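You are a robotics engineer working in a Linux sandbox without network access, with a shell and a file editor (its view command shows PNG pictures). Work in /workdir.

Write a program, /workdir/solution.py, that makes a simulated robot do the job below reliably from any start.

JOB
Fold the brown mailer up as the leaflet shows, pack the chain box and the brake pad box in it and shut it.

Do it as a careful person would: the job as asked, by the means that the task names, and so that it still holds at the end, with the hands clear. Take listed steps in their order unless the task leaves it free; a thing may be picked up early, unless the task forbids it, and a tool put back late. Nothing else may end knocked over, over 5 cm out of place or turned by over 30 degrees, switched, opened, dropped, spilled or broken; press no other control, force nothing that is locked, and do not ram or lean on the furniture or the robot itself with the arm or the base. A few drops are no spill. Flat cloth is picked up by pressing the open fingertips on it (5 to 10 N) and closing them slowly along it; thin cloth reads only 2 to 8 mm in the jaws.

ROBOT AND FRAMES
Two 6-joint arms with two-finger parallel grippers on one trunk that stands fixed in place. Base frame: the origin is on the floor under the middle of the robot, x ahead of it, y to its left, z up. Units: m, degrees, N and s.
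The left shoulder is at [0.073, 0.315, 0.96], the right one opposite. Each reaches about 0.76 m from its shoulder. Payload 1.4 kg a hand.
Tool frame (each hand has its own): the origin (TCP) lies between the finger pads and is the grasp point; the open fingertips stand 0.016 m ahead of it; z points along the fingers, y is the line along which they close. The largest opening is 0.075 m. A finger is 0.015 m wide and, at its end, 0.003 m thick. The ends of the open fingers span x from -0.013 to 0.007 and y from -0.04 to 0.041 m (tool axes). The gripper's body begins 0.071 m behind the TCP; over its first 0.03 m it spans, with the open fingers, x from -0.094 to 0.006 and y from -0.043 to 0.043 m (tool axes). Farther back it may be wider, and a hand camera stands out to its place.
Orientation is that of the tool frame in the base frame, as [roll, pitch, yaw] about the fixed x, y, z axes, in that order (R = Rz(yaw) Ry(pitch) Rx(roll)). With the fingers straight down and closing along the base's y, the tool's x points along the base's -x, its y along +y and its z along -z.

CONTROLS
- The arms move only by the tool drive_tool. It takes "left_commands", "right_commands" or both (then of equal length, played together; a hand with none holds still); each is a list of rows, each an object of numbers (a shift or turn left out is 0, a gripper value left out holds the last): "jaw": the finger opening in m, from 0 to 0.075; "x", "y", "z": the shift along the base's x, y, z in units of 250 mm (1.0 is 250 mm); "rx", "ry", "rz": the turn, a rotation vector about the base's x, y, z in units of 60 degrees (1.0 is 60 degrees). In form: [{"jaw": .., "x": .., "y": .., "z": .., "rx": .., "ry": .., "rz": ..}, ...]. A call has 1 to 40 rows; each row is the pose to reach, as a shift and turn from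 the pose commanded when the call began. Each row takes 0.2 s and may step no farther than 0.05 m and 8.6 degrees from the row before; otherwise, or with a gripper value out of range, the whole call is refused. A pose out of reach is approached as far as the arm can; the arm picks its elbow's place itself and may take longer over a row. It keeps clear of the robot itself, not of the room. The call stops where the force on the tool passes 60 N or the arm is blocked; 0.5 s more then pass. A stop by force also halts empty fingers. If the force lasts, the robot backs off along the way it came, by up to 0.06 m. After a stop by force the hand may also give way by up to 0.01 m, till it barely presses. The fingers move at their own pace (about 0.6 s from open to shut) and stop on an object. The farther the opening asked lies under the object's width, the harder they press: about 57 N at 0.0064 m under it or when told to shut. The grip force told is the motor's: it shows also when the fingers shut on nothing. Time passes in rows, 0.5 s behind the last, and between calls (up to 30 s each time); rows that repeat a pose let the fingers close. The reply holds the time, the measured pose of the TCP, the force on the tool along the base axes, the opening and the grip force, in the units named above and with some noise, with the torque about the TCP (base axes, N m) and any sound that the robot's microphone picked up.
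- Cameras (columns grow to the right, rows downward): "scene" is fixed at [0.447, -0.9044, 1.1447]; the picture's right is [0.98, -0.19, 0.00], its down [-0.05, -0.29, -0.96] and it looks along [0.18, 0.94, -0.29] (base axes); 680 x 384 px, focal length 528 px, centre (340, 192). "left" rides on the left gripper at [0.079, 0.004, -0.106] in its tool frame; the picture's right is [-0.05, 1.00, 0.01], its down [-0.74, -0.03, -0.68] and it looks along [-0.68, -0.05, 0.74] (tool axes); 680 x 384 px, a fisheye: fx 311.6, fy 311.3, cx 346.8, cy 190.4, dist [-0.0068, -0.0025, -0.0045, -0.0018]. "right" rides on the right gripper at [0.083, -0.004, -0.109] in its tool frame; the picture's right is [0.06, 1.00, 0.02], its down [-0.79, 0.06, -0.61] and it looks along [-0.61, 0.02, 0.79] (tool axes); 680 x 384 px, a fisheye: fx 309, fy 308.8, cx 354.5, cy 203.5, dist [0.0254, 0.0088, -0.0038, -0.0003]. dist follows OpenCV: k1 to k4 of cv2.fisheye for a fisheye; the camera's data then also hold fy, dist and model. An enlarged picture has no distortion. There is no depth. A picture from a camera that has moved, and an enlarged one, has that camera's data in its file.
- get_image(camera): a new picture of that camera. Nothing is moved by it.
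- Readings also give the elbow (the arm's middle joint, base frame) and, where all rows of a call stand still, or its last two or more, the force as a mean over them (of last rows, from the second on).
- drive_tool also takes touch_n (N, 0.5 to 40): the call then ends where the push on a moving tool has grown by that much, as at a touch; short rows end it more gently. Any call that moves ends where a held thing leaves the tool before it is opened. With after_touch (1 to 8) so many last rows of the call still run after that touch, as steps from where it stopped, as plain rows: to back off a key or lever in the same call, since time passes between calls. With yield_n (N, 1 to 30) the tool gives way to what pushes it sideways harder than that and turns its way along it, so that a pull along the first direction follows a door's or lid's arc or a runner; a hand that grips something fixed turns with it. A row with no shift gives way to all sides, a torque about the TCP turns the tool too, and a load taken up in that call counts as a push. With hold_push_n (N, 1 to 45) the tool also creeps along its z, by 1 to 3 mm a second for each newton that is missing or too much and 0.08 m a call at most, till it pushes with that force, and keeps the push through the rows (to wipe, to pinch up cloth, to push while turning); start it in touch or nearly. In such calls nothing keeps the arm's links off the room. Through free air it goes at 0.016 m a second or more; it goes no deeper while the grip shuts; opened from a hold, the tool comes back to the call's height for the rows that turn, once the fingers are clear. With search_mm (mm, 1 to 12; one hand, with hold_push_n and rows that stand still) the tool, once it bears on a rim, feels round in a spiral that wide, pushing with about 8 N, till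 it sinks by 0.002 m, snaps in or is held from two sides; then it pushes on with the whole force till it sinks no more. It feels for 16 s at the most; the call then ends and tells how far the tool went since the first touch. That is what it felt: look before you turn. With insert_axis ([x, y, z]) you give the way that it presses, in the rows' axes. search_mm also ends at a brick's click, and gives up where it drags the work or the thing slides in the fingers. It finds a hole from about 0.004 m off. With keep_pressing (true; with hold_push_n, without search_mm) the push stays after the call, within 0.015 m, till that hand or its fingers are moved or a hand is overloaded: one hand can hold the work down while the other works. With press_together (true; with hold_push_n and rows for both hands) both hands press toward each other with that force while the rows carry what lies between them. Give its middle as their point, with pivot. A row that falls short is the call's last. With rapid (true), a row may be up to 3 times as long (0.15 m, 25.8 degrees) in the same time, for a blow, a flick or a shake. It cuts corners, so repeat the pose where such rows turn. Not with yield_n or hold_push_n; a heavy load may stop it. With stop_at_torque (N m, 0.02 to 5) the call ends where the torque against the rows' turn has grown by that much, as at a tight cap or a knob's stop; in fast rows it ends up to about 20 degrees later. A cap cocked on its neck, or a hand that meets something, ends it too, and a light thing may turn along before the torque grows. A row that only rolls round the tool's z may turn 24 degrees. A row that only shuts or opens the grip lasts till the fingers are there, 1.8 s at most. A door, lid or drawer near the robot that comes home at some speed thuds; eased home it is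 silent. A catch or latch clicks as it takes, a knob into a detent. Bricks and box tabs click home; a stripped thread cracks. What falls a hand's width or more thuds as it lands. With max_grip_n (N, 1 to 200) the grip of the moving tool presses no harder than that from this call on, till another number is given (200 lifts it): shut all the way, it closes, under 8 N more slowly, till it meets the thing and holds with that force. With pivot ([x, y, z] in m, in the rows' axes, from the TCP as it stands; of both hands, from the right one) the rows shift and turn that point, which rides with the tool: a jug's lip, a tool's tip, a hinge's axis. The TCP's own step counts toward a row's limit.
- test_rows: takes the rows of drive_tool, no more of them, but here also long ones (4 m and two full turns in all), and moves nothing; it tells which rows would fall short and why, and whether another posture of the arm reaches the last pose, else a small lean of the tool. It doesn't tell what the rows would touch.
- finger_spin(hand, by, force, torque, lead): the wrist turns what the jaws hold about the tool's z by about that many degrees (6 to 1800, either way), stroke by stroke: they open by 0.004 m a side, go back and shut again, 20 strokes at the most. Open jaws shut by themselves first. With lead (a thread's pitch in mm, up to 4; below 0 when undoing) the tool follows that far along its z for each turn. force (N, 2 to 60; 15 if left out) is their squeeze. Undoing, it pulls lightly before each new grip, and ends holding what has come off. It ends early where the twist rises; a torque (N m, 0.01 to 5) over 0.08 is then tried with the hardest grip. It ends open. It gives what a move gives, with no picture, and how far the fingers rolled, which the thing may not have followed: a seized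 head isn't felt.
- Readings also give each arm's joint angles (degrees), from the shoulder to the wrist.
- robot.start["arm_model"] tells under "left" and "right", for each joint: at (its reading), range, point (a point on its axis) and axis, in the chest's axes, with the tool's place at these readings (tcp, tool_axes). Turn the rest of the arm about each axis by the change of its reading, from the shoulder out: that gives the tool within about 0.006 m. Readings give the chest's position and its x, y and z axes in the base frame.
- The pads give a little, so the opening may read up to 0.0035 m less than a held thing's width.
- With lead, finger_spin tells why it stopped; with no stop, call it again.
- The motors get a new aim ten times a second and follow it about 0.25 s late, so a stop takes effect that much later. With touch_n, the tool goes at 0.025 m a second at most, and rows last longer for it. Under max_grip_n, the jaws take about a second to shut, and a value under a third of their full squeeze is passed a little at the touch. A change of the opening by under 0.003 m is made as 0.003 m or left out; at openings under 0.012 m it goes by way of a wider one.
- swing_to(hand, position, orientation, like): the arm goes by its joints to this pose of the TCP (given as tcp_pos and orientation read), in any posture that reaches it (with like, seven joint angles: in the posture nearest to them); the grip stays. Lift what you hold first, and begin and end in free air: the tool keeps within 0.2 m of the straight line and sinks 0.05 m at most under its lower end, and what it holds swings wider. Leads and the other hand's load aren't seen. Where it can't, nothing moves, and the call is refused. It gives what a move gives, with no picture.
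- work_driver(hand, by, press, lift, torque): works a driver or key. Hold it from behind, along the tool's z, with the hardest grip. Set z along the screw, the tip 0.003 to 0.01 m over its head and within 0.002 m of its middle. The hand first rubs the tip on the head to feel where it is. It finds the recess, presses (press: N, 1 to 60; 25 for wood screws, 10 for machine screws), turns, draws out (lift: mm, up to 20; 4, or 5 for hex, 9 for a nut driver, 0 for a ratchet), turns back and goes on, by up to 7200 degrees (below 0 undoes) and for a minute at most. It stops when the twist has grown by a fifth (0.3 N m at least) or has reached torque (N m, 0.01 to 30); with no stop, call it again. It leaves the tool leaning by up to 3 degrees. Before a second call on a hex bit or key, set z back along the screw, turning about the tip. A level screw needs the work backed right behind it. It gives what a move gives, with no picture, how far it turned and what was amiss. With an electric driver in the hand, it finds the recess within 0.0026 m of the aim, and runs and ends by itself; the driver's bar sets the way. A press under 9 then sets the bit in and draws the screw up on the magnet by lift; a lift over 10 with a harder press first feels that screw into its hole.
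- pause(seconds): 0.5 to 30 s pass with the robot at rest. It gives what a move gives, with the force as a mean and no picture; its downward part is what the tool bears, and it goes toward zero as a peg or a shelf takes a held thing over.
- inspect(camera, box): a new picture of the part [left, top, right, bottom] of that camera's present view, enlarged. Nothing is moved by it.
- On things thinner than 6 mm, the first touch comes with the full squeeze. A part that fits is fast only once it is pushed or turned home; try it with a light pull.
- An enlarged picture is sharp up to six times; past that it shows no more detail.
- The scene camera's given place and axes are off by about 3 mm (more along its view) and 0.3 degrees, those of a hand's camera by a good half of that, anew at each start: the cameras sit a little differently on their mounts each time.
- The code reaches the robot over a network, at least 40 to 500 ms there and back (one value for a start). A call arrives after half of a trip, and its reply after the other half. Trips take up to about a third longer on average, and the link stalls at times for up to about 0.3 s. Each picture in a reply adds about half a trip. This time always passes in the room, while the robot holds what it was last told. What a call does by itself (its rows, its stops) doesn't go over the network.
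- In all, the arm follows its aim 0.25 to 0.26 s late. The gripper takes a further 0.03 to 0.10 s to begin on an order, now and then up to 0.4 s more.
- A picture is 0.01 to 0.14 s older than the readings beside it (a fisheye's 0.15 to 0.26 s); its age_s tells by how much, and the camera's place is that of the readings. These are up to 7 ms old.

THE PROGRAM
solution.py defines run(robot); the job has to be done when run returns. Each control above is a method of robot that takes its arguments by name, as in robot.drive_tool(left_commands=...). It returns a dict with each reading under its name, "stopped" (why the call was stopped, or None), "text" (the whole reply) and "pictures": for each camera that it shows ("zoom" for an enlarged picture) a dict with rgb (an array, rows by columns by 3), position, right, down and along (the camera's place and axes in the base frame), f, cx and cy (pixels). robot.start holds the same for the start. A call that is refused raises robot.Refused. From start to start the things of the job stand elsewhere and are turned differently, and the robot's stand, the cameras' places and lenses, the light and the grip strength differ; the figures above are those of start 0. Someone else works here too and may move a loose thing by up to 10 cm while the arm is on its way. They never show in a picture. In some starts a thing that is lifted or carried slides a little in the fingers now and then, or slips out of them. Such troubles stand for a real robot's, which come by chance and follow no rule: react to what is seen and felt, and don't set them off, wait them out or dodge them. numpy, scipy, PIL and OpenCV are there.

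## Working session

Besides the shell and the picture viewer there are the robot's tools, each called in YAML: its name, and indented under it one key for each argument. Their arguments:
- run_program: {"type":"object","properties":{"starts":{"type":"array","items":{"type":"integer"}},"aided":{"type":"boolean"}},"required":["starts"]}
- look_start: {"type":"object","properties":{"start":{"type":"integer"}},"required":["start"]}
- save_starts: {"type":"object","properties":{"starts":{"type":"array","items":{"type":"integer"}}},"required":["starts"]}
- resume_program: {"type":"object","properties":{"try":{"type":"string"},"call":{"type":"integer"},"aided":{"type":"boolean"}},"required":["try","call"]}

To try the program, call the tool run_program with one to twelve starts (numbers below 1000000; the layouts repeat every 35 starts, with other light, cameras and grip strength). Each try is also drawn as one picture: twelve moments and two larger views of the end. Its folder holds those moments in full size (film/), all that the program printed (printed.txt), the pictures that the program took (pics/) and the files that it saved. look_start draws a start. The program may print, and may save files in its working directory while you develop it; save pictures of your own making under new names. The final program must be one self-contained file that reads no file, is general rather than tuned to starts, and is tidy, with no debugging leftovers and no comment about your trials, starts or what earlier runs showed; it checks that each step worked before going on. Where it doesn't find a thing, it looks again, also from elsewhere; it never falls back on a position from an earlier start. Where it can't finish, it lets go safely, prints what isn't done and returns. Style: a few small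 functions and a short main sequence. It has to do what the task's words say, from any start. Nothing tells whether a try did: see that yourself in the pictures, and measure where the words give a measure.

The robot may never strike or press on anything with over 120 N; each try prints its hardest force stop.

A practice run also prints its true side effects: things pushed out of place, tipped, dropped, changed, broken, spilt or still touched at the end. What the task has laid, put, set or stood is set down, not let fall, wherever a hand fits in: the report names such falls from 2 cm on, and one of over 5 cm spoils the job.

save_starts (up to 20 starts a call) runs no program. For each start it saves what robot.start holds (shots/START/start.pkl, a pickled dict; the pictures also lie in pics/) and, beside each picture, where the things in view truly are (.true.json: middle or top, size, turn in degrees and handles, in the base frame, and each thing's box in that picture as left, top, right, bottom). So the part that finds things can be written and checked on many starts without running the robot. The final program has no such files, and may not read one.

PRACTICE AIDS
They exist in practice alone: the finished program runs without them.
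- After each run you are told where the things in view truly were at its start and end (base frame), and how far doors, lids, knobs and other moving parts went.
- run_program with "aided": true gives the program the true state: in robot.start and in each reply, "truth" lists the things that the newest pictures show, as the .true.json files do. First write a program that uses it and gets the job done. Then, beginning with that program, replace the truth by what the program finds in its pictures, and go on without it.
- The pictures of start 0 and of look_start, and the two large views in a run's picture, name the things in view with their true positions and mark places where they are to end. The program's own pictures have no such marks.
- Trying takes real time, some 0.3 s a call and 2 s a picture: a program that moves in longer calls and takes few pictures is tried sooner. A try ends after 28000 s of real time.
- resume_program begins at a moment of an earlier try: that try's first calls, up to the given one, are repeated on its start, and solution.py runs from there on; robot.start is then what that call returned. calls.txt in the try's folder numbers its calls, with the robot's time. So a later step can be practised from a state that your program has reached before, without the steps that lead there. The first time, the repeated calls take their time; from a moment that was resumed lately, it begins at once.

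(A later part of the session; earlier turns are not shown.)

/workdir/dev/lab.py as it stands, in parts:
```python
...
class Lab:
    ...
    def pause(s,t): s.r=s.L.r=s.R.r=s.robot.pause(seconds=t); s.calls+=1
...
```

View /tmp/a117.png

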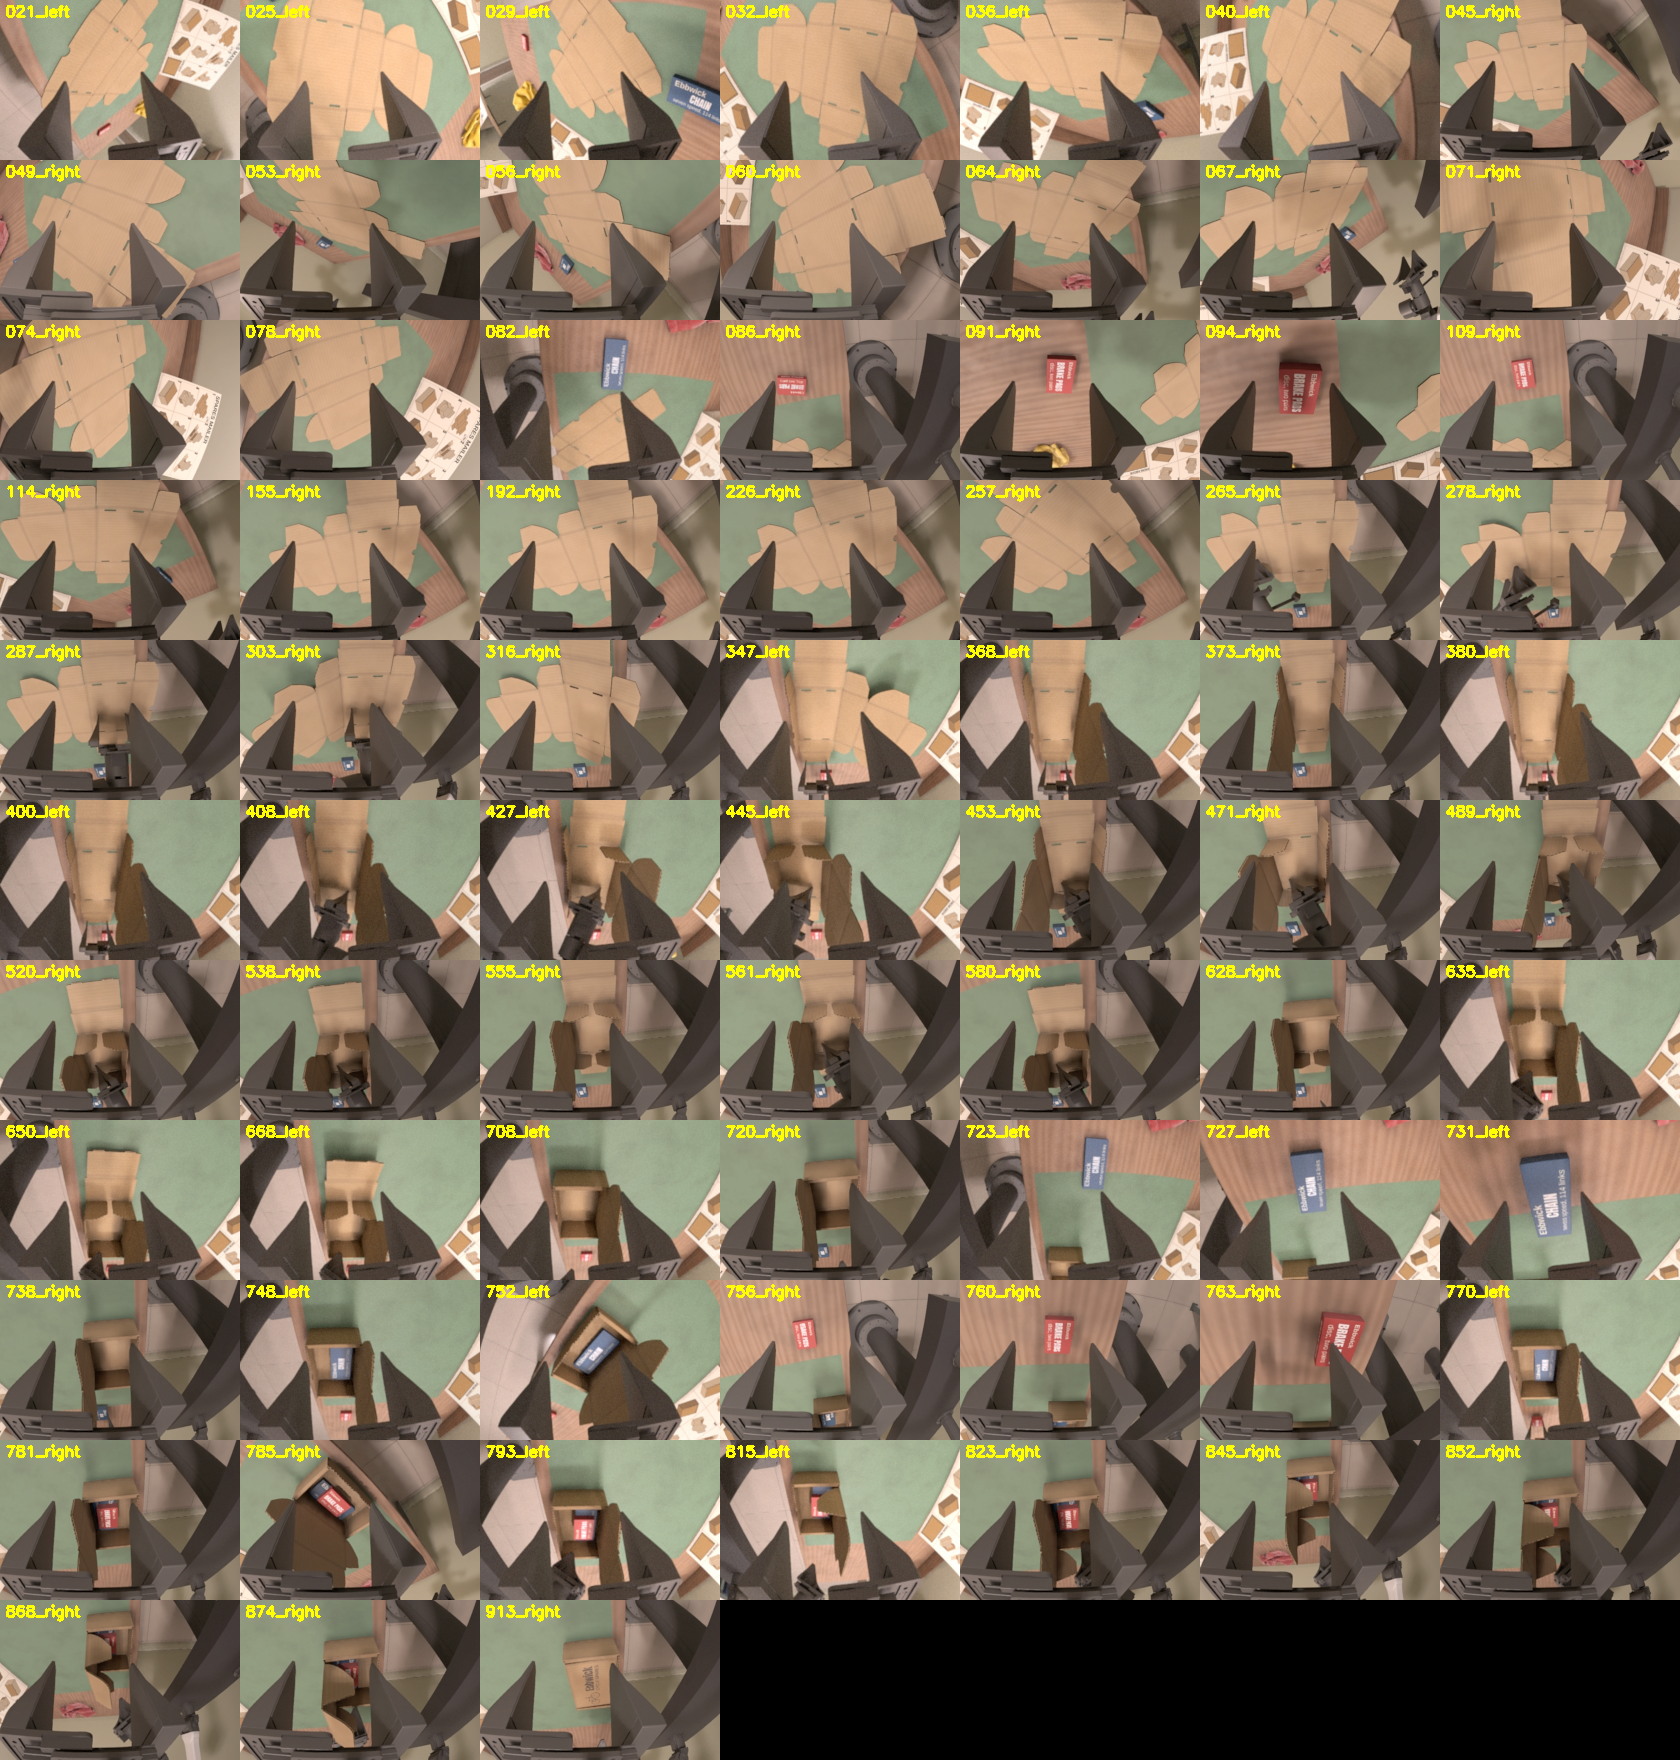

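```bash
cd /workdir && python - <<'E'
import glob,cv2,numpy as np
N=lambda s:int(s.split('/')[-1].split('_')[0])
ims=[]
for st,sl in((110,slice(-29,-6)),(111,slice(-22,-6)),(114,slice(-5,None))):
    for f in sorted(glob.glob(f'runs/110_start{st}/pics/*.png'),key=N)[sl]:
        im=cv2.resize(cv2.imread(f),(272,154),interpolation=cv2.INTER_AREA)
        im=np.ascontiguousarray(255*(im/255)**.7).astype('uint8');cv2.putText(im,f'{st} '+f.split('/')[-1][:-4],(5,16),0,.5,(0,255,255),2);ims.append(im)
    while len(ims)%6: ims.append(ims[0]*0)
cv2.imwrite('/tmp/b.png',np.vstack([np.hstack(ims[i:i+6]) for i in range(0,len(ims),6)]))
E
```

```text
(no output)
```

View /tmp/b.png

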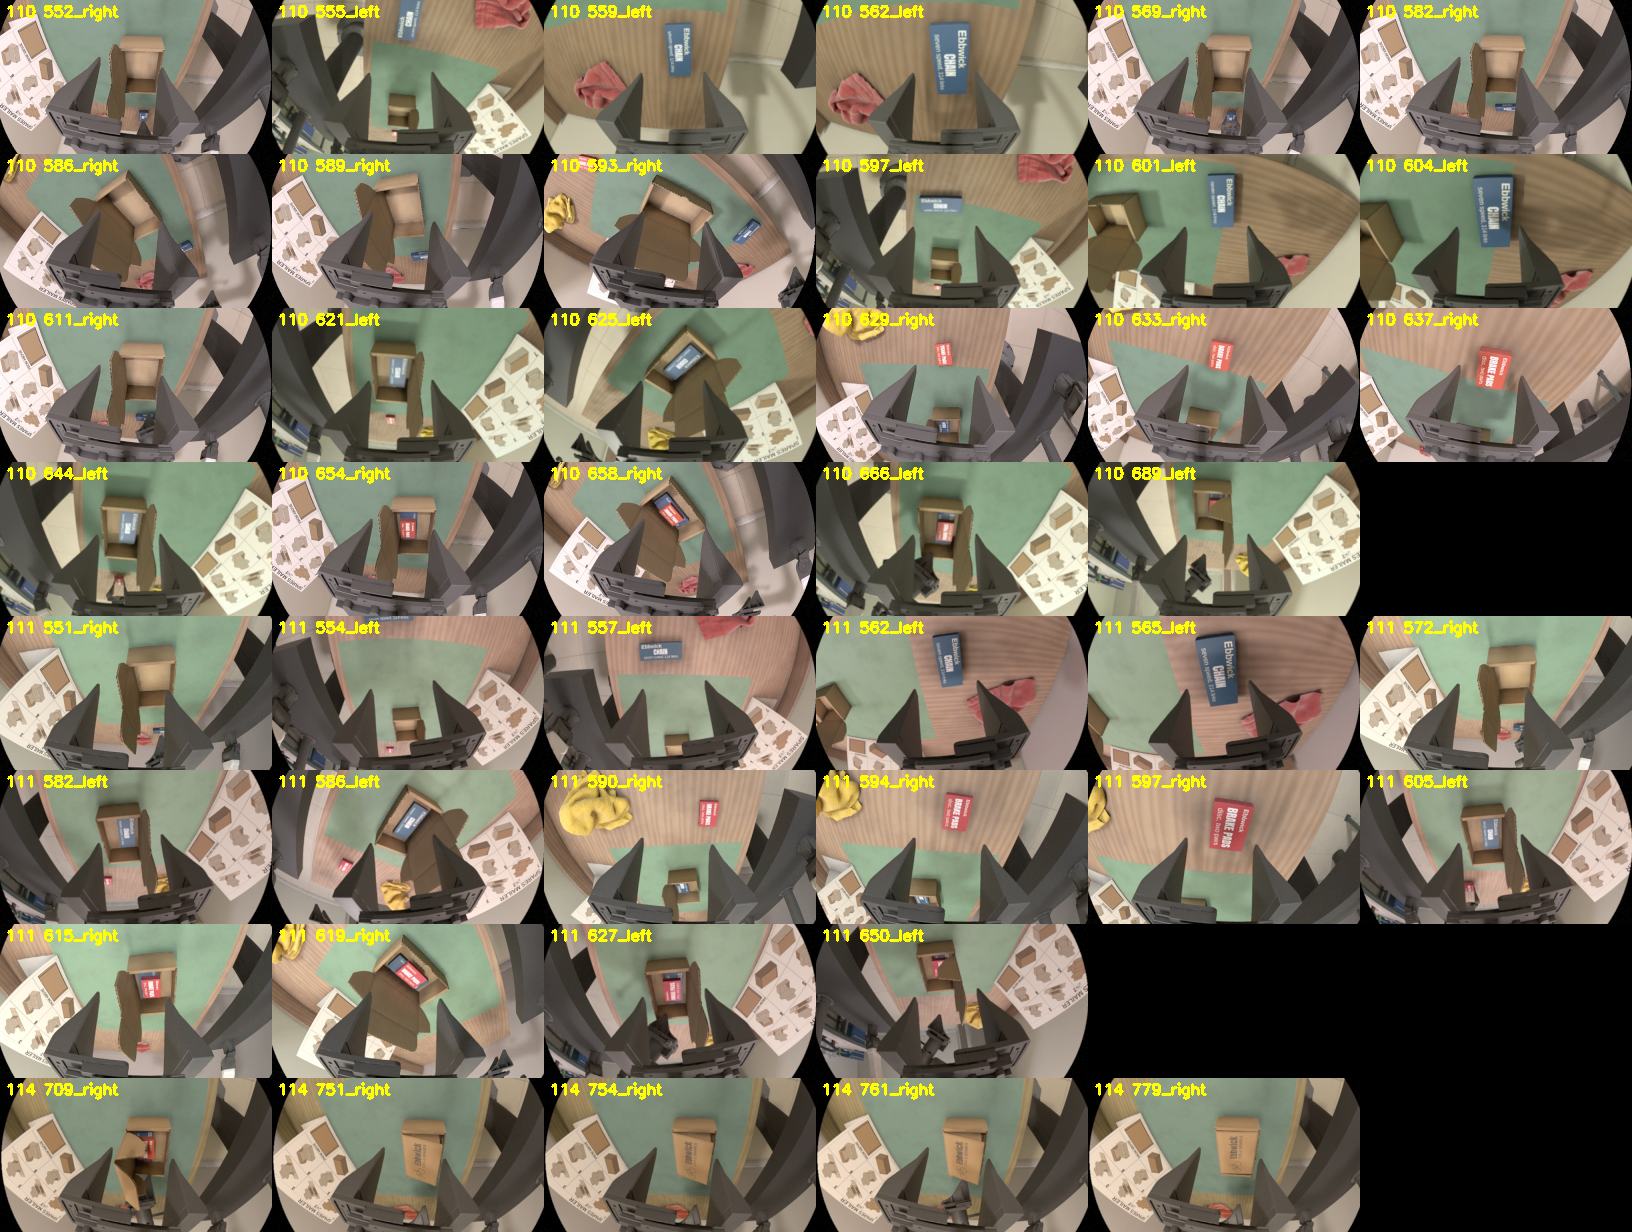

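```bash
cd /workdir && python - <<'E'
for st in (110,112):
    L=[l.split() for l in open(f'runs/110_start{st}/calls.txt')]
    T=[0]+[float(l[1]) for l in L]
    k=[i for i,l in enumerate(L) if l[3]=='pause' and 9.8<T[i+1]-T[i]<11.3][-1]
    print(st,' | '.join(f'{L[i][0]} {L[i][3][:5]} {T[i+1]-T[i]:.1f}' for i in range(k+12,k+40)))
E
cat dev/build.py dev/stub.py; sed -n 1,140p dev/harness.py; grep -l "left the tool" runs/*/trace.txt | wc -l; grep -h "left the tool" runs/*/trace.txt | grep -E "pack_box|clear_box" | cut -c1-260 | tail -20
```

```text
110 500 pause 1.1 | 501 get_i 0.1 | 502 drive 1.2 | 503 pause 1.1 | 504 get_i 0.0 | 505 drive 1.9 | 506 drive 2.9 | 507 pause 1.5 | 508 drive 0.9 | 509 drive 2.7 | 510 pause 1.1 | 511 get_i 0.0 | 512 drive 3.2 | 513 drive 1.6 | 514 drive 3.7 | 515 pause 1.6 | 516 drive 0.8 | 517 drive 1.7 | 518 swing 0.8 | 519 drive 0.8 | 520 drive 0.8 | 521 swing 0.7 | 522 drive 2.6 | 523 pause 1.1 | 524 get_i 0.1 | 525 drive 1.3 | 526 drive 1.6 | 527 pause 1.0
112 509 pause 1.0 | 510 get_i 0.1 | 511 drive 1.3 | 512 pause 1.0 | 513 get_i 0.1 | 514 drive 1.8 | 515 drive 2.6 | 516 pause 1.6 | 517 drive 0.7 | 518 drive 2.2 | 519 pause 1.1 | 520 get_i 0.0 | 521 drive 2.7 | 522 drive 1.6 | 523 drive 1.7 | 524 drive 4.4 | 525 drive 1.2 | 526 drive 1.7 | 527 drive 3.0 | 528 drive 1.2 | 529 pause 1.1 | 530 get_i 0.0 | 531 drive 1.3 | 532 drive 1.6 | 533 pause 1.1 | 534 get_i 0.0 | 535 drive 2.9 | 536 drive 2.0
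import glob
def source(): return ''.join(open(f).read() for f in sorted(glob.glob('/workdir/src/*.py')))
def load(g):
    for f in sorted(glob.glob('/workdir/src/*.py')): exec(compile(open(f).read(),f,'exec'),g)
import sys;sys.path.insert(0,'/workdir/dev')
from harness import *
def run(robot): go(robot,cheat=False,tries=5)
import sys,pickle,time,glob,os,copy
sys.path.insert(0,'/workdir/dev');import build;build.load(globals())
np.set_printoptions(precision=1,suppress=True,linewidth=220)
SHORT=lambda n:''.join(w[0] for w in n.replace('brown mailer ','').split())
class H: old={}
def autotrace(name,r):
    if not getattr(H,'m',None) or not hasattr(H,'G'): return
    fr=sys._getframe(2);st=[]
    while fr:
        n=fr.f_code.co_name
        if n not in('call','play','g','<lambda>','<module>','_run_code','_run_module_as_main','run'): st.append(n)
        fr=fr.f_back
    old=H.old;ch=[]
    new={SHORT(n):t['now'] for n,t in H.truth.items() if 'now' in t}
    if 'brown mailer' in H.truth:
        p=true_place();new['tilt']=H.truth['brown mailer'].get('tilt',0)
        if abs(p-old.get('M',0)).max()>1.6: old['M']=p;ch.append(f'M{p.round().astype(int)}')
    for k,v in new.items():
        if abs(v-old.get(k,0))>1.5: old[k]=v;ch.append(f'{k}={v:.0f}')
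    F=inv(H.m.frame);hs=[]
    if 'left_joint angles' in r:
        for a in H.rig.arms.values():
            a.read(r);P=(F@a.hand)[:3,3]
            if norm(np.r_[P,a.opening]-old.get(a.name,0))>1:
                old[a.name]=np.r_[P,a.opening];hs.append(f"{a.name[0].upper()}{P.round().astype(int)} e{(F@(a.hand-a.goal))[:3,3].round().astype(int)} p{(F[:3,:3]@a.load).round().astype(int)} w{a.opening:.0f}")
    with open('trace.txt','a') as f: f.write(re.sub(r' +',' ',f"#{H.n} {'/'.join(st[::-1][-3:])} {' '.join(hs)} | {' '.join(ch)}\n").replace('[ ','[').replace(' p[0 0 0]',''))
def autock(r):
    if not getattr(H,'m',None) or not hasattr(H,'G') or 'left_joint angles' not in r: return
    for a in H.rig.arms.values(): a.read(r)
    key=np.r_[H.t,H.rig.arms[LEFT].joints,H.rig.arms[RIGHT].joints]
    d={k:v for k,v in H.rig.__dict__.items() if k!='robot'}
    with open('ck.pkl','ab') as f: pickle.dump((key,d,H.m,{k:getattr(H,k,None) for k in('n','G','scene','z0','extra','old','step')}),f)
def stream(f):
    with open(f,'rb') as g:
        while g.peek(1): yield pickle.load(g)
class Proxy:
    def __init__(s,robot): s._r=robot; s.start=robot.start; s.Refused=robot.Refused; H.n=0; H.last=robot.start; H.truth={}; H.shots=0;s.note(robot.start)
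    def note(s,r):
        if 'time_s' in r: H.t=r['time_s']
        H.truth={t['name'].replace('lid wing','wing'):t for t in r.get('truth',[])}
    def __getattr__(s,name):
        f=getattr(s._r,name)
        def g(**kw):
            r=f(**kw); H.n+=1; H.last=r; s.note(r); autotrace(name,r); autock(r)
            if name in('drive_tool','pause','swing_to'):
                extra=[l for l in r['text'].split('\n') if not l.startswith(('left_','right_','chest','time_s','left joints','right joints','stops so far')) and l.strip()]
                if extra: open('trace.txt','a').write(f'#{H.n} x >> '+' | '.join(extra)[:160]+'\n');note(f'  >>#{H.n} '+' | '.join(extra)[:200].replace('leant on something, up to','leant').replace('out of reach, approached as far as the arm can','OOR'))
            return r
        return g
_look=Rig.look
def look(self,side):
    v=_look(self,side);v.n=H.n
    m=getattr(H,'m',None)
    pickle.dump(dict(pic=v.picture,arm=v.arm,truth=H.truth,old=dict(H.old),G=getattr(H,'G',None),m=m,ask=getattr(H,'ask',None),step=getattr(H,'step',-1),by=sys._getframe(1).f_code.co_name),open(f'v{H.n:04d}.pkl','wb'))
    return v
Rig.look=look
def tpose(t): return lying(*1000*np.array(t['centre'][:2]),t['yaw'])
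def flat(T): return np.r_[T[:2,3],bearing(T[:,0])]
def true_place(name='brown mailer'):
    return flat(H.G@tpose(H.truth[name]))
def sync(m=None,angles=True):
    m=m or H.m
    if 'brown mailer' in H.truth: m.place=true_place()
    for n,t in H.truth.items():
        k=n.replace('brown mailer ','')
        if angles and k in m.angles and 'now' in t: m.angles[k]=t['now']
def state():
    out=''
    if 'brown mailer' in H.truth: out=f"M{flat(inv(H.m.frame)@lying(*true_place()))}"+(f" tilt{H.truth['brown mailer']['tilt']}" if H.truth['brown mailer'].get('tilt') else '')
    return out+' '+' '.join(f"{SHORT(n)}={t['now']:.0f}" for n,t in sorted(H.truth.items()) if abs(t.get('now',0))>.5)
def log(msg,*sides):
    F=inv(H.m.frame);o=[]
    for s in sides:
        a=H.rig.arms[s];o.append(f"{a.name[0]}{(F@a.hand)[:3,3]} e{(F@(a.hand-a.goal))[:3,3]} F{(F[:3,:3]@a.force).round().astype(int)} w{a.opening:.1f}")
    print(f'#{H.n} {msg}',*o,state())
def mark(name): print(f'CK {name} call {H.n} t={H.t}')
def begin(robot):
    p=Proxy(robot)
    if robot.start['time_s']>1:
        rig=Rig.__new__(Rig);rig.robot=p;H.rig=rig
        key=np.r_[H.t,np.array(robot.start['left_joint angles'])[JOINTS],np.array(robot.start['right_joint angles'])[JOINTS]]
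        C=[pickle.load(open(f,'rb')) for f in glob.glob('/workdir/ck/*.pkl') if abs(float(os.path.basename(f).split('_')[0])-H.t)<20]
        for f in sorted(glob.glob('/workdir/runs/*/ck.pkl'))[::-1]:
            if any(norm(c[0]-key)<.2 for c in C): break
            C+=[c for c in stream(f) if abs(c[0][0]-H.t)<5]
        k,d,H.m,h=min(C[::-1],key=lambda c:norm(c[0]-key));print('resume mismatch',norm(k-key).round(2))
        rig.__dict__.update(d)
        for a,b in h.items(): setattr(H,a,b)
        N=[int(l.split()[0]) for f in sorted(glob.glob('/workdir/runs/*/calls.txt')) for l in open(f) if l.split()[1:2]==[f'{H.t:.1f}'] and abs(int(l.split()[0])-H.n)<4]
        if N: H.n=N[-1]
        for a in rig.arms.values():
            if not hasattr(a,'push'): a.push=a.load=np.zeros(3)
        return rig,H.m
    rig=H.rig=Rig(p);H.scene={k:v for k,v in robot.start['pictures']['scene'].items() if k!='rgb'};H.m=None
    m=survey(rig);sights=H.sights;H.m=m;H.G=np.eye(4);H.z0=740
    if 'brown mailer' in H.truth: H.G=m.frame@inv(tpose(H.truth['brown mailer']));H.z0=1000*H.truth['brown mailer']['foot_top_z'][0]
    E=np.array([(m.frame@c@inv(v.arm.mount)-v.placed(v.arm.errors)@inv(v.arm.mount))[:3,3] for v,c,w in sights])
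    note('survey',len(sights),m.place,'res',E.std(0).round(2).tolist(),'G',flat(H.G),'cpu',round(time.process_time()))
    return rig,m
def save(im,msg=''):
    im=np.ascontiguousarray(im[...,::-1]).astype('uint8'); cv2.putText(im,f'{H.shots} {msg}',(5,20),0,.6,(0,255,255),2); cv2.imwrite(f's{H.shots:03d}.png',im); H.shots+=1
def shot(msg='',P=(0,20,50),half=150):
    sc=H.scene;d=(carry(inv(H.G)@H.m.frame,P)+H.z0*Z)/1000-sc['position'];z=d@sc['along'];u=sc['cx']+sc['f']*(d@sc['right'])/z;v=sc['cy']+sc['f']*(d@sc['down'])/z;w=sc['f']*half/1000/z
    save(H.rig.robot.inspect(camera='scene',box=[u-w,v-w,u+w,v+w])['pictures']['zoom']['rgb'],msg)
def peek(side,msg=''): save(H.rig.look(side).picture['rgb'],msg)
import re
def row_to(side,T):
    arm=H.rig.arms[side];q,mg=arm.solve(T,arm.aim);tcp=arm.chain(q)[0]@inv(TIPS);b=arm.order@inv(TIPS)
    return dict(zip(('x','y','z','rx','ry','rz','jaw'),map(float,(*(tcp-b)[:3,3]/250,*untwist(tcp@inv(b))[3:]/60,min(arm.jaw,75)/1000))))
def probe(side,T):
    t=H.rig.robot.test_rows(**{H.rig.arms[side].name+'_commands':[row_to(side,T)]})['text']
    k=re.search(r'short by ([\d.]+) m',t)
    return (1000*float(k.group(1)) if k else 0),t
def zoom(side,P,half=40,msg=''):
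    v=_look(H.rig,side);W=carry(H.m.frame,P);u=v.pixels(W);w=310*half/norm(W-v.camera[:3,3])
    save(H.rig.robot.inspect(camera=v.arm.name,box=[u[0]-w*1.7,u[1]-w,u[0]+w*1.7,u[1]+w])['pictures']['zoom']['rgb'],msg)
def ang(*names): return [next((t['now'] for n,t in H.truth.items() if SHORT(n)==k and 'now' in t),np.nan) for k in names]
def tab(msg,s='r'):
    a=ang(s+'ow',s+'wt',s+'iw');p=H.m.spot(INNER[1],(226.3,0,1.5),dict(zip((OUTER[1],RIM[1],INNER[1]),np.nan_to_num(a))))
    print(H.n,msg,a,ang('fw','bw'),f'tab {p[0]:.2f} {p[2]:.2f}')

def note(*a):
    with open('log.txt','a') as f: print(*a,file=f)
def true_angle(n): return H.truth.get('brown mailer '+n,{}).get('now',H.old.get(SHORT(n),0)) if n!=FLOOR else H.old.get('tilt',0)
_observe=observe
def observe(rig,m,side,*a,**k):
    expected=dict(m.hoped);H.ask=(H.n,expected);n0=H.n;err=''
    try: _observe(rig,m,side,*a,**k)
    except Trouble as e:
        if not H.cheat: note('  observe failed');raise
        err='FAILED';m.angles.update(expected);m.hoped={}
    if 'brown mailer' in H.truth:
        loose=[n for n,v in m.angles.items() if v%90 or n in expected]
        note(f'  #{H.n} see{(m.place-true_place()).round(1)}',*[f'{SHORT(n)}={m.angles[n]:.0f}/{true_angle(n):.0f}' for n in loose],err)
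        if H.cheat:
            if not true_angle(FLOOR): m.place=true_place()
            for n in loose: m.angles[n]=true_angle(n)+1e-3
def go(robot,until=99,cheat=False,tries=2,first=None):
    rig,m=begin(robot);H.cheat=cheat;m.__dict__.setdefault('hoped',{});m.__dict__.setdefault('taken',set())
    for i in range(first if first is not None else getattr(H,'step',None) or 0,min(until,len(STEPS))):
45
```

```bash
cd /workdir && cat > solution.py <<'E'
import numpy as np
def show(tag,r):
    t=next((t for t in r.get('truth',[]) if t['name']=='chain box'),None)
    rel=None if t is None else (1000*(np.array(t['centre'])-r['left_tcp_pos'])).round(1)
    extra=[l for l in r['text'].split('\n') if not l.startswith(('left','right','chest','time_s')) and l.strip()]
    print(tag,r['time_s'],r['left_tcp_pos'],'w',r['left_grip_width'],'g',r['left_grasp_force'],'rel',rel,'tilt',t and t.get('tilt'),'yaw',t and t.get('yaw'),' | '.join(extra)[:150])
def run(robot):
    show('start',robot.start)
    print([t for t in robot.start.get('truth',[]) if t['name']=='chain box'])
    for i in range(6):
        show('move',robot.drive_tool(left_commands=[dict(y=-0.035/0.25)]))
    for i in range(2): show('still',robot.pause(seconds=3))
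E
```

```text
(no output)
```

resume_program:
  try: "110_start110"
  call: 513
  aided: true

```text
start 110: the program ran to its end; ended at 1158 s after 8 calls; force stops 0; side effects: none; picture: runs/111_start110/film.png
truly, at the start (base frame, m): brown mailer middle [0.462, 0.05, 0.735], turned -74.0 degrees; chain box middle [0.402, 0.417, 0.743], turned 90.0 degrees; brown mailer inside top [0.466, 0.052, 0.737], turned -74.0 degrees; brake pad box middle [0.426, -0.32, 0.742], turned 96.0 degrees; brown mailer left front ear middle [0.35, 0.137, 0.735], turned to -0.0 degrees (shut 90.0, open 0.0); brown mailer right front ear middle [0.412, -0.082, 0.735], turned to -0.0 degrees (shut 90.0, open 0.0); brown mailer front wall middle [0.38, 0.027, 0.735], turned to 0.0 degrees (shut 90.0, open 0.0); brown mailer left outer wall middle [0.428, 0.171, 0.735], turned to -0.0 degrees (shut 90.0, open 0.0); brown mailer left wall top middle [0.419, 0.204, 0.735], turned to 0.0 degrees (shut 90.0, open 0.0); brown mailer left inner wall middle [0.409, 0.237, 0.735], turned to 0.0 degrees (shut 90.0, open 0.0); brown mailer right outer wall middle [0.496, -0.07, 0.735], turned to -0.0 degrees (shut 90.0, open 0.0); brown mailer left back ear middle [0.512, 0.183, 0.735], turned to 0.0 degrees (shut 90.0, open 0.0); brown mailer right wall top middle [0.505, -0.103, 0.735], turned to 0.0 degrees (shut 90.0, open 0.0); brown mailer right inner wall middle [0.515, -0.136, 0.735], turned to 0.0 degrees (shut 90.0, open 0.0); brown mailer back wall middle [0.545, 0.074, 0.735], turned to -0.0 degrees (shut 90.0, open 0.0); brown mailer right back ear middle [0.574, -0.036, 0.735], turned to 0.0 degrees (shut 90.0, open 0.0)
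truly, at the end (base frame, m): brown mailer middle [0.428, 0.006, 0.735], turned -90.0 degrees; chain box middle [0.399, 0.265, 0.743], turned 86.0 degrees; brown mailer inside top [0.432, 0.006, 0.737], turned -90.0 degrees; brake pad box middle [0.426, -0.32, 0.742], turned 96.0 degrees; brown mailer left lid wing middle [0.481, 0.112, 0.851], turned to 1.2 degrees (shut 90.0, open 0.0); brown mailer left wall top middle [0.427, 0.097, 0.798], turned to 93.0 degrees (shut 90.0, open 0.0); brown mailer left outer wall middle [0.427, 0.1, 0.767], turned to 89.6 degrees (shut 90.0, open 0.0); brown mailer left front ear middle [0.397, 0.096, 0.765], turned to 89.5 degrees (shut 90.0, open 0.0); brown mailer left inner wall middle [0.427, 0.093, 0.767], turned to 86.4 degrees (shut 90.0, open 0.0); brown mailer left back ear middle [0.458, 0.097, 0.765], turned to 89.5 degrees (shut 90.0, open 0.0); brown mailer lid middle [0.483, 0.007, 0.851], turned to 0.3 degrees (shut 90.0, open 0.0); brown mailer front wall middle [0.374, 0.006, 0.766], turned to 89.4 degrees (shut 90.0, open 0.0); brown mailer tuck flap middle [0.484, 0.007, 0.931], turned to -0.8 degrees (shut 90.0, open 0.0); brown mailer back wall middle [0.482, 0.007, 0.767], turned to 89.4 degrees (shut 90.0, open 0.0); brown mailer right wall top middle [0.429, -0.084, 0.798], turned to 89.0 degrees (shut 90.0, open 0.0); brown mailer right inner wall middle [0.429, -0.08, 0.767], turned to 90.4 degrees (shut 90.0, open 0.0)
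truly, parts that move: brown mailer left front ear turns from 90 (shut) to 0 (open) degrees: -0 at the start, -24.4 to 144.1 on the way, 89.5 at the end; brown mailer right front ear turns from 90 (shut) to 0 (open) degrees: -0 at the start, -24.4 to 145.8 on the way, 89.5 at the end; brown mailer front wall turns from 90 (shut) to 0 (open) degrees: 0 at the start, 0 to 145.2 on the way, 89.4 at the end; brown mailer left outer wall turns from 90 (shut) to 0 (open) degrees: -0 at the start, -1.5 to 90.4 on the way, 89.6 at the end; brown mailer left wall top turns from 90 (shut) to 0 (open) degrees: 0 at the start, 0 to 99.9 on the way, 93 at the end; brown mailer left inner wall turns from 90 (shut) to 0 (open) degrees: 0 at the start, -0.1 to 109.5 on the way, 86.4 at the end; brown mailer right outer wall turns from 90 (shut) to 0 (open) degrees: -0 at the start, -0 to 90.7 on the way, 89.6 at the end; brown mailer left back ear turns from 90 (shut) to 0 (open) degrees: 0 at the start, -12 to 141.8 on the way, 89.5 at the end
start 1144.8 [0.3985, 0.4065, 0.8563] w 0.0515 g 6.7 rel [ 0.5  8.5 -9.3] tilt 1 yaw 90.0 
[{'name': 'chain box', 'centre': [0.399, 0.415, 0.847], 'size': [0.125, 0.052, 0.019], 'yaw': 90.0, 'tilt': 1, 'foot_top_z': [0.837, 0.857]}]
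move 1145.5 [0.3986, 0.3711, 0.8575] w 0.0515 g 6.9 rel [ 0.4  6.9 -8.5] tilt 1 yaw 90.0 
move 1146.3 [0.3999, 0.3366, 0.8564] w 0.0515 g 7.2 rel [ 0.1  7.4 -8.4] tilt 1 yaw 90.0 
move 1147.0 [0.3985, 0.3005, 0.8571] w 0.0515 g 6.7 rel [ 1.5  6.5 -9.1] tilt 1 yaw 90.0 
move 1147.8 [0.399, 0.2669, 0.8572] w 0.0502 g 0.0 rel [   0.    -1.9 -109.2] tilt 6 yaw 87.0 heard: thud
move 1149.8 [0.3998, 0.2367, 0.858] w 0.0234 g 0.0 rel [  -0.8   28.3 -115. ] tilt 0 yaw 86.0 stopped in row 1 (left hand): the held thing left the tool; the commanded pose is now the measured one
move 1150.5 [0.3996, 0.2027, 0.8583] w 0.0112 g 0.2 rel [  -0.6   62.3 -115.3] tilt 0 yaw 86.0 
still 1154.1 [0.3998, 0.2025, 0.8574] w 0.0 g 4.4 rel [  -0.8   62.5 -114.4] tilt 0 yaw 86.0 
still 1157.7 [0.3998, 0.2025, 0.8574] w 0.0 g 3.4 rel [  -0.8   62.5 -114.4] tilt 0 yaw 86.0
```

```bash
cd /workdir && cp solution.py dev/carrytest.py && cp old/solution_106.py solution.py && cmp solution.py old/solution_106.py && echo restored
```

```text
restored
```

```bash
cd /workdir && sed "s/^    for i in range(6):/    show('grip',robot.drive_tool(left_commands=[dict(jaw=0)],max_grip_n=14))\n    for i in range(6):/" dev/carrytest.py > solution.py
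```

```text
(no output)
```

resume_program:
  try: "110_start110"
  call: 513
  aided: true

```text
start 110: the program ran to its end; ended at 1158 s after 9 calls; force stops 0; side effects: wm chain is still touched; picture: runs/112_start110/film.png
truly, at the start (base frame, m): brown mailer middle [0.462, 0.05, 0.735], turned -74.0 degrees; chain box middle [0.402, 0.417, 0.743], turned 90.0 degrees; brown mailer inside top [0.466, 0.052, 0.737], turned -74.0 degrees; brake pad box middle [0.426, -0.32, 0.742], turned 96.0 degrees; brown mailer left front ear middle [0.35, 0.137, 0.735], turned to -0.0 degrees (shut 90.0, open 0.0); brown mailer right front ear middle [0.412, -0.082, 0.735], turned to -0.0 degrees (shut 90.0, open 0.0); brown mailer front wall middle [0.38, 0.027, 0.735], turned to 0.0 degrees (shut 90.0, open 0.0); brown mailer left outer wall middle [0.428, 0.171, 0.735], turned to -0.0 degrees (shut 90.0, open 0.0); brown mailer left wall top middle [0.419, 0.204, 0.735], turned to 0.0 degrees (shut 90.0, open 0.0); brown mailer left inner wall middle [0.409, 0.237, 0.735], turned to 0.0 degrees (shut 90.0, open 0.0); brown mailer right outer wall middle [0.496, -0.07, 0.735], turned to -0.0 degrees (shut 90.0, open 0.0); brown mailer left back ear middle [0.512, 0.183, 0.735], turned to 0.0 degrees (shut 90.0, open 0.0); brown mailer right wall top middle [0.505, -0.103, 0.735], turned to 0.0 degrees (shut 90.0, open 0.0); brown mailer right inner wall middle [0.515, -0.136, 0.735], turned to 0.0 degrees (shut 90.0, open 0.0); brown mailer back wall middle [0.545, 0.074, 0.735], turned to -0.0 degrees (shut 90.0, open 0.0); brown mailer right back ear middle [0.574, -0.036, 0.735], turned to 0.0 degrees (shut 90.0, open 0.0)
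truly, at the end (base frame, m): brown mailer middle [0.428, 0.006, 0.735], turned -90.0 degrees; chain box middle [0.401, 0.205, 0.846], turned 90.0 degrees; brake pad box middle [0.426, -0.32, 0.742], turned 96.0 degrees; brown mailer left lid wing middle [0.481, 0.112, 0.851], turned to 1.2 degrees (shut 90.0, open 0.0); brown mailer left wall top middle [0.427, 0.097, 0.798], turned to 93.0 degrees (shut 90.0, open 0.0); brown mailer left inner wall middle [0.427, 0.093, 0.767], turned to 86.4 degrees (shut 90.0, open 0.0); brown mailer left back ear middle [0.458, 0.097, 0.765], turned to 89.5 degrees (shut 90.0, open 0.0); brown mailer lid middle [0.483, 0.007, 0.851], turned to 0.3 degrees (shut 90.0, open 0.0); brown mailer front wall middle [0.374, 0.006, 0.766], turned to 89.4 degrees (shut 90.0, open 0.0); brown mailer tuck flap middle [0.484, 0.007, 0.931], turned to -0.8 degrees (shut 90.0, open 0.0); brown mailer back wall middle [0.482, 0.007, 0.767], turned to 89.4 degrees (shut 90.0, open 0.0); brown mailer right wall top middle [0.429, -0.084, 0.798], turned to 89.0 degrees (shut 90.0, open 0.0); brown mailer right outer wall middle [0.429, -0.087, 0.767], turned to 89.6 degrees (shut 90.0, open 0.0)
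truly, parts that move: brown mailer left front ear turns from 90 (shut) to 0 (open) degrees: -0 at the start, -0 to -0 on the way, -0 at the end; brown mailer right front ear turns from 90 (shut) to 0 (open) degrees: -0 at the start, -0 to -0 on the way, -0 at the end; brown mailer front wall turns from 90 (shut) to 0 (open) degrees: 0 at the start, 0 to 89.4 on the way, 89.4 at the end; brown mailer left outer wall turns from 90 (shut) to 0 (open) degrees: -0 at the start, -0 to -0 on the way, -0 at the end; brown mailer left wall top turns from 90 (shut) to 0 (open) degrees: 0 at the start, 0 to 93 on the way, 93 at the end; brown mailer left inner wall turns from 90 (shut) to 0 (open) degrees: 0 at the start, 0 to 86.4 on the way, 86.4 at the end; brown mailer right outer wall turns from 90 (shut) to 0 (open) degrees: -0 at the start, -0 to 89.6 on the way, 89.6 at the end; brown mailer left back ear turns from 90 (shut) to 0 (open) degrees: 0 at the start, 0 to 89.5 on the way, 89.5 at the end
start 1144.8 [0.3985, 0.4065, 0.8563] w 0.0515 g 6.7 rel [ 0.5  8.5 -9.3] tilt 1 yaw 90.0 
[{'name': 'chain box', 'centre': [0.399, 0.415, 0.847], 'size': [0.125, 0.052, 0.019], 'yaw': 90.0, 'tilt': 1, 'foot_top_z': [0.837, 0.857]}]
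grip 1146.0 [0.3983, 0.4058, 0.8571] w 0.0512 g 13.6 rel [ 0.7  8.2 -9.1] tilt 1 yaw 90.0 
move 1146.8 [0.3996, 0.3709, 0.8557] w 0.0512 g 13.5 rel [ 0.4  7.1 -8.7] tilt 1 yaw 90.0 
move 1147.5 [0.3985, 0.335, 0.8558] w 0.0512 g 13.5 rel [ 0.5  7.  -8.8] tilt 1 yaw 90.0 
move 1148.3 [0.3988, 0.3011, 0.856] w 0.0512 g 13.6 rel [ 1.2  6.9 -9. ] tilt 1 yaw 90.0 
move 1149.1 [0.3986, 0.2673, 0.8561] w 0.0512 g 13.6 rel [ 1.4  5.7 -9.1] tilt 1 yaw 90.0 
move 1149.8 [0.3998, 0.2327, 0.8556] w 0.0512 g 13.9 rel [ 1.2  6.3 -9.6] tilt 1 yaw 90.0 
move 1150.6 [0.4001, 0.1986, 0.8549] w 0.0512 g 14.1 rel [ 0.9  5.4 -8.9] tilt 1 yaw 90.0 
still 1154.2 [0.3993, 0.1982, 0.8553] w 0.0512 g 13.6 rel [ 1.7  6.8 -9.3] tilt 1 yaw 90.0 
still 1157.7 [0.3993, 0.1982, 0.8553] w 0.0512 g 13.5 rel [ 1.7  6.8 -9.3] tilt 1 yaw 90.0
```

```bash
cd /workdir && cp old/solution_106.py solution.py && cmp solution.py runs/110_start120/solution.py && cmp solution.py runs/106_start108/solution.py && echo "restored: identical to the file of both unaided batches" && python -c "import solution; print(callable(solution.run))"
```

```text
restored: identical to the file of both unaided batches
True
```

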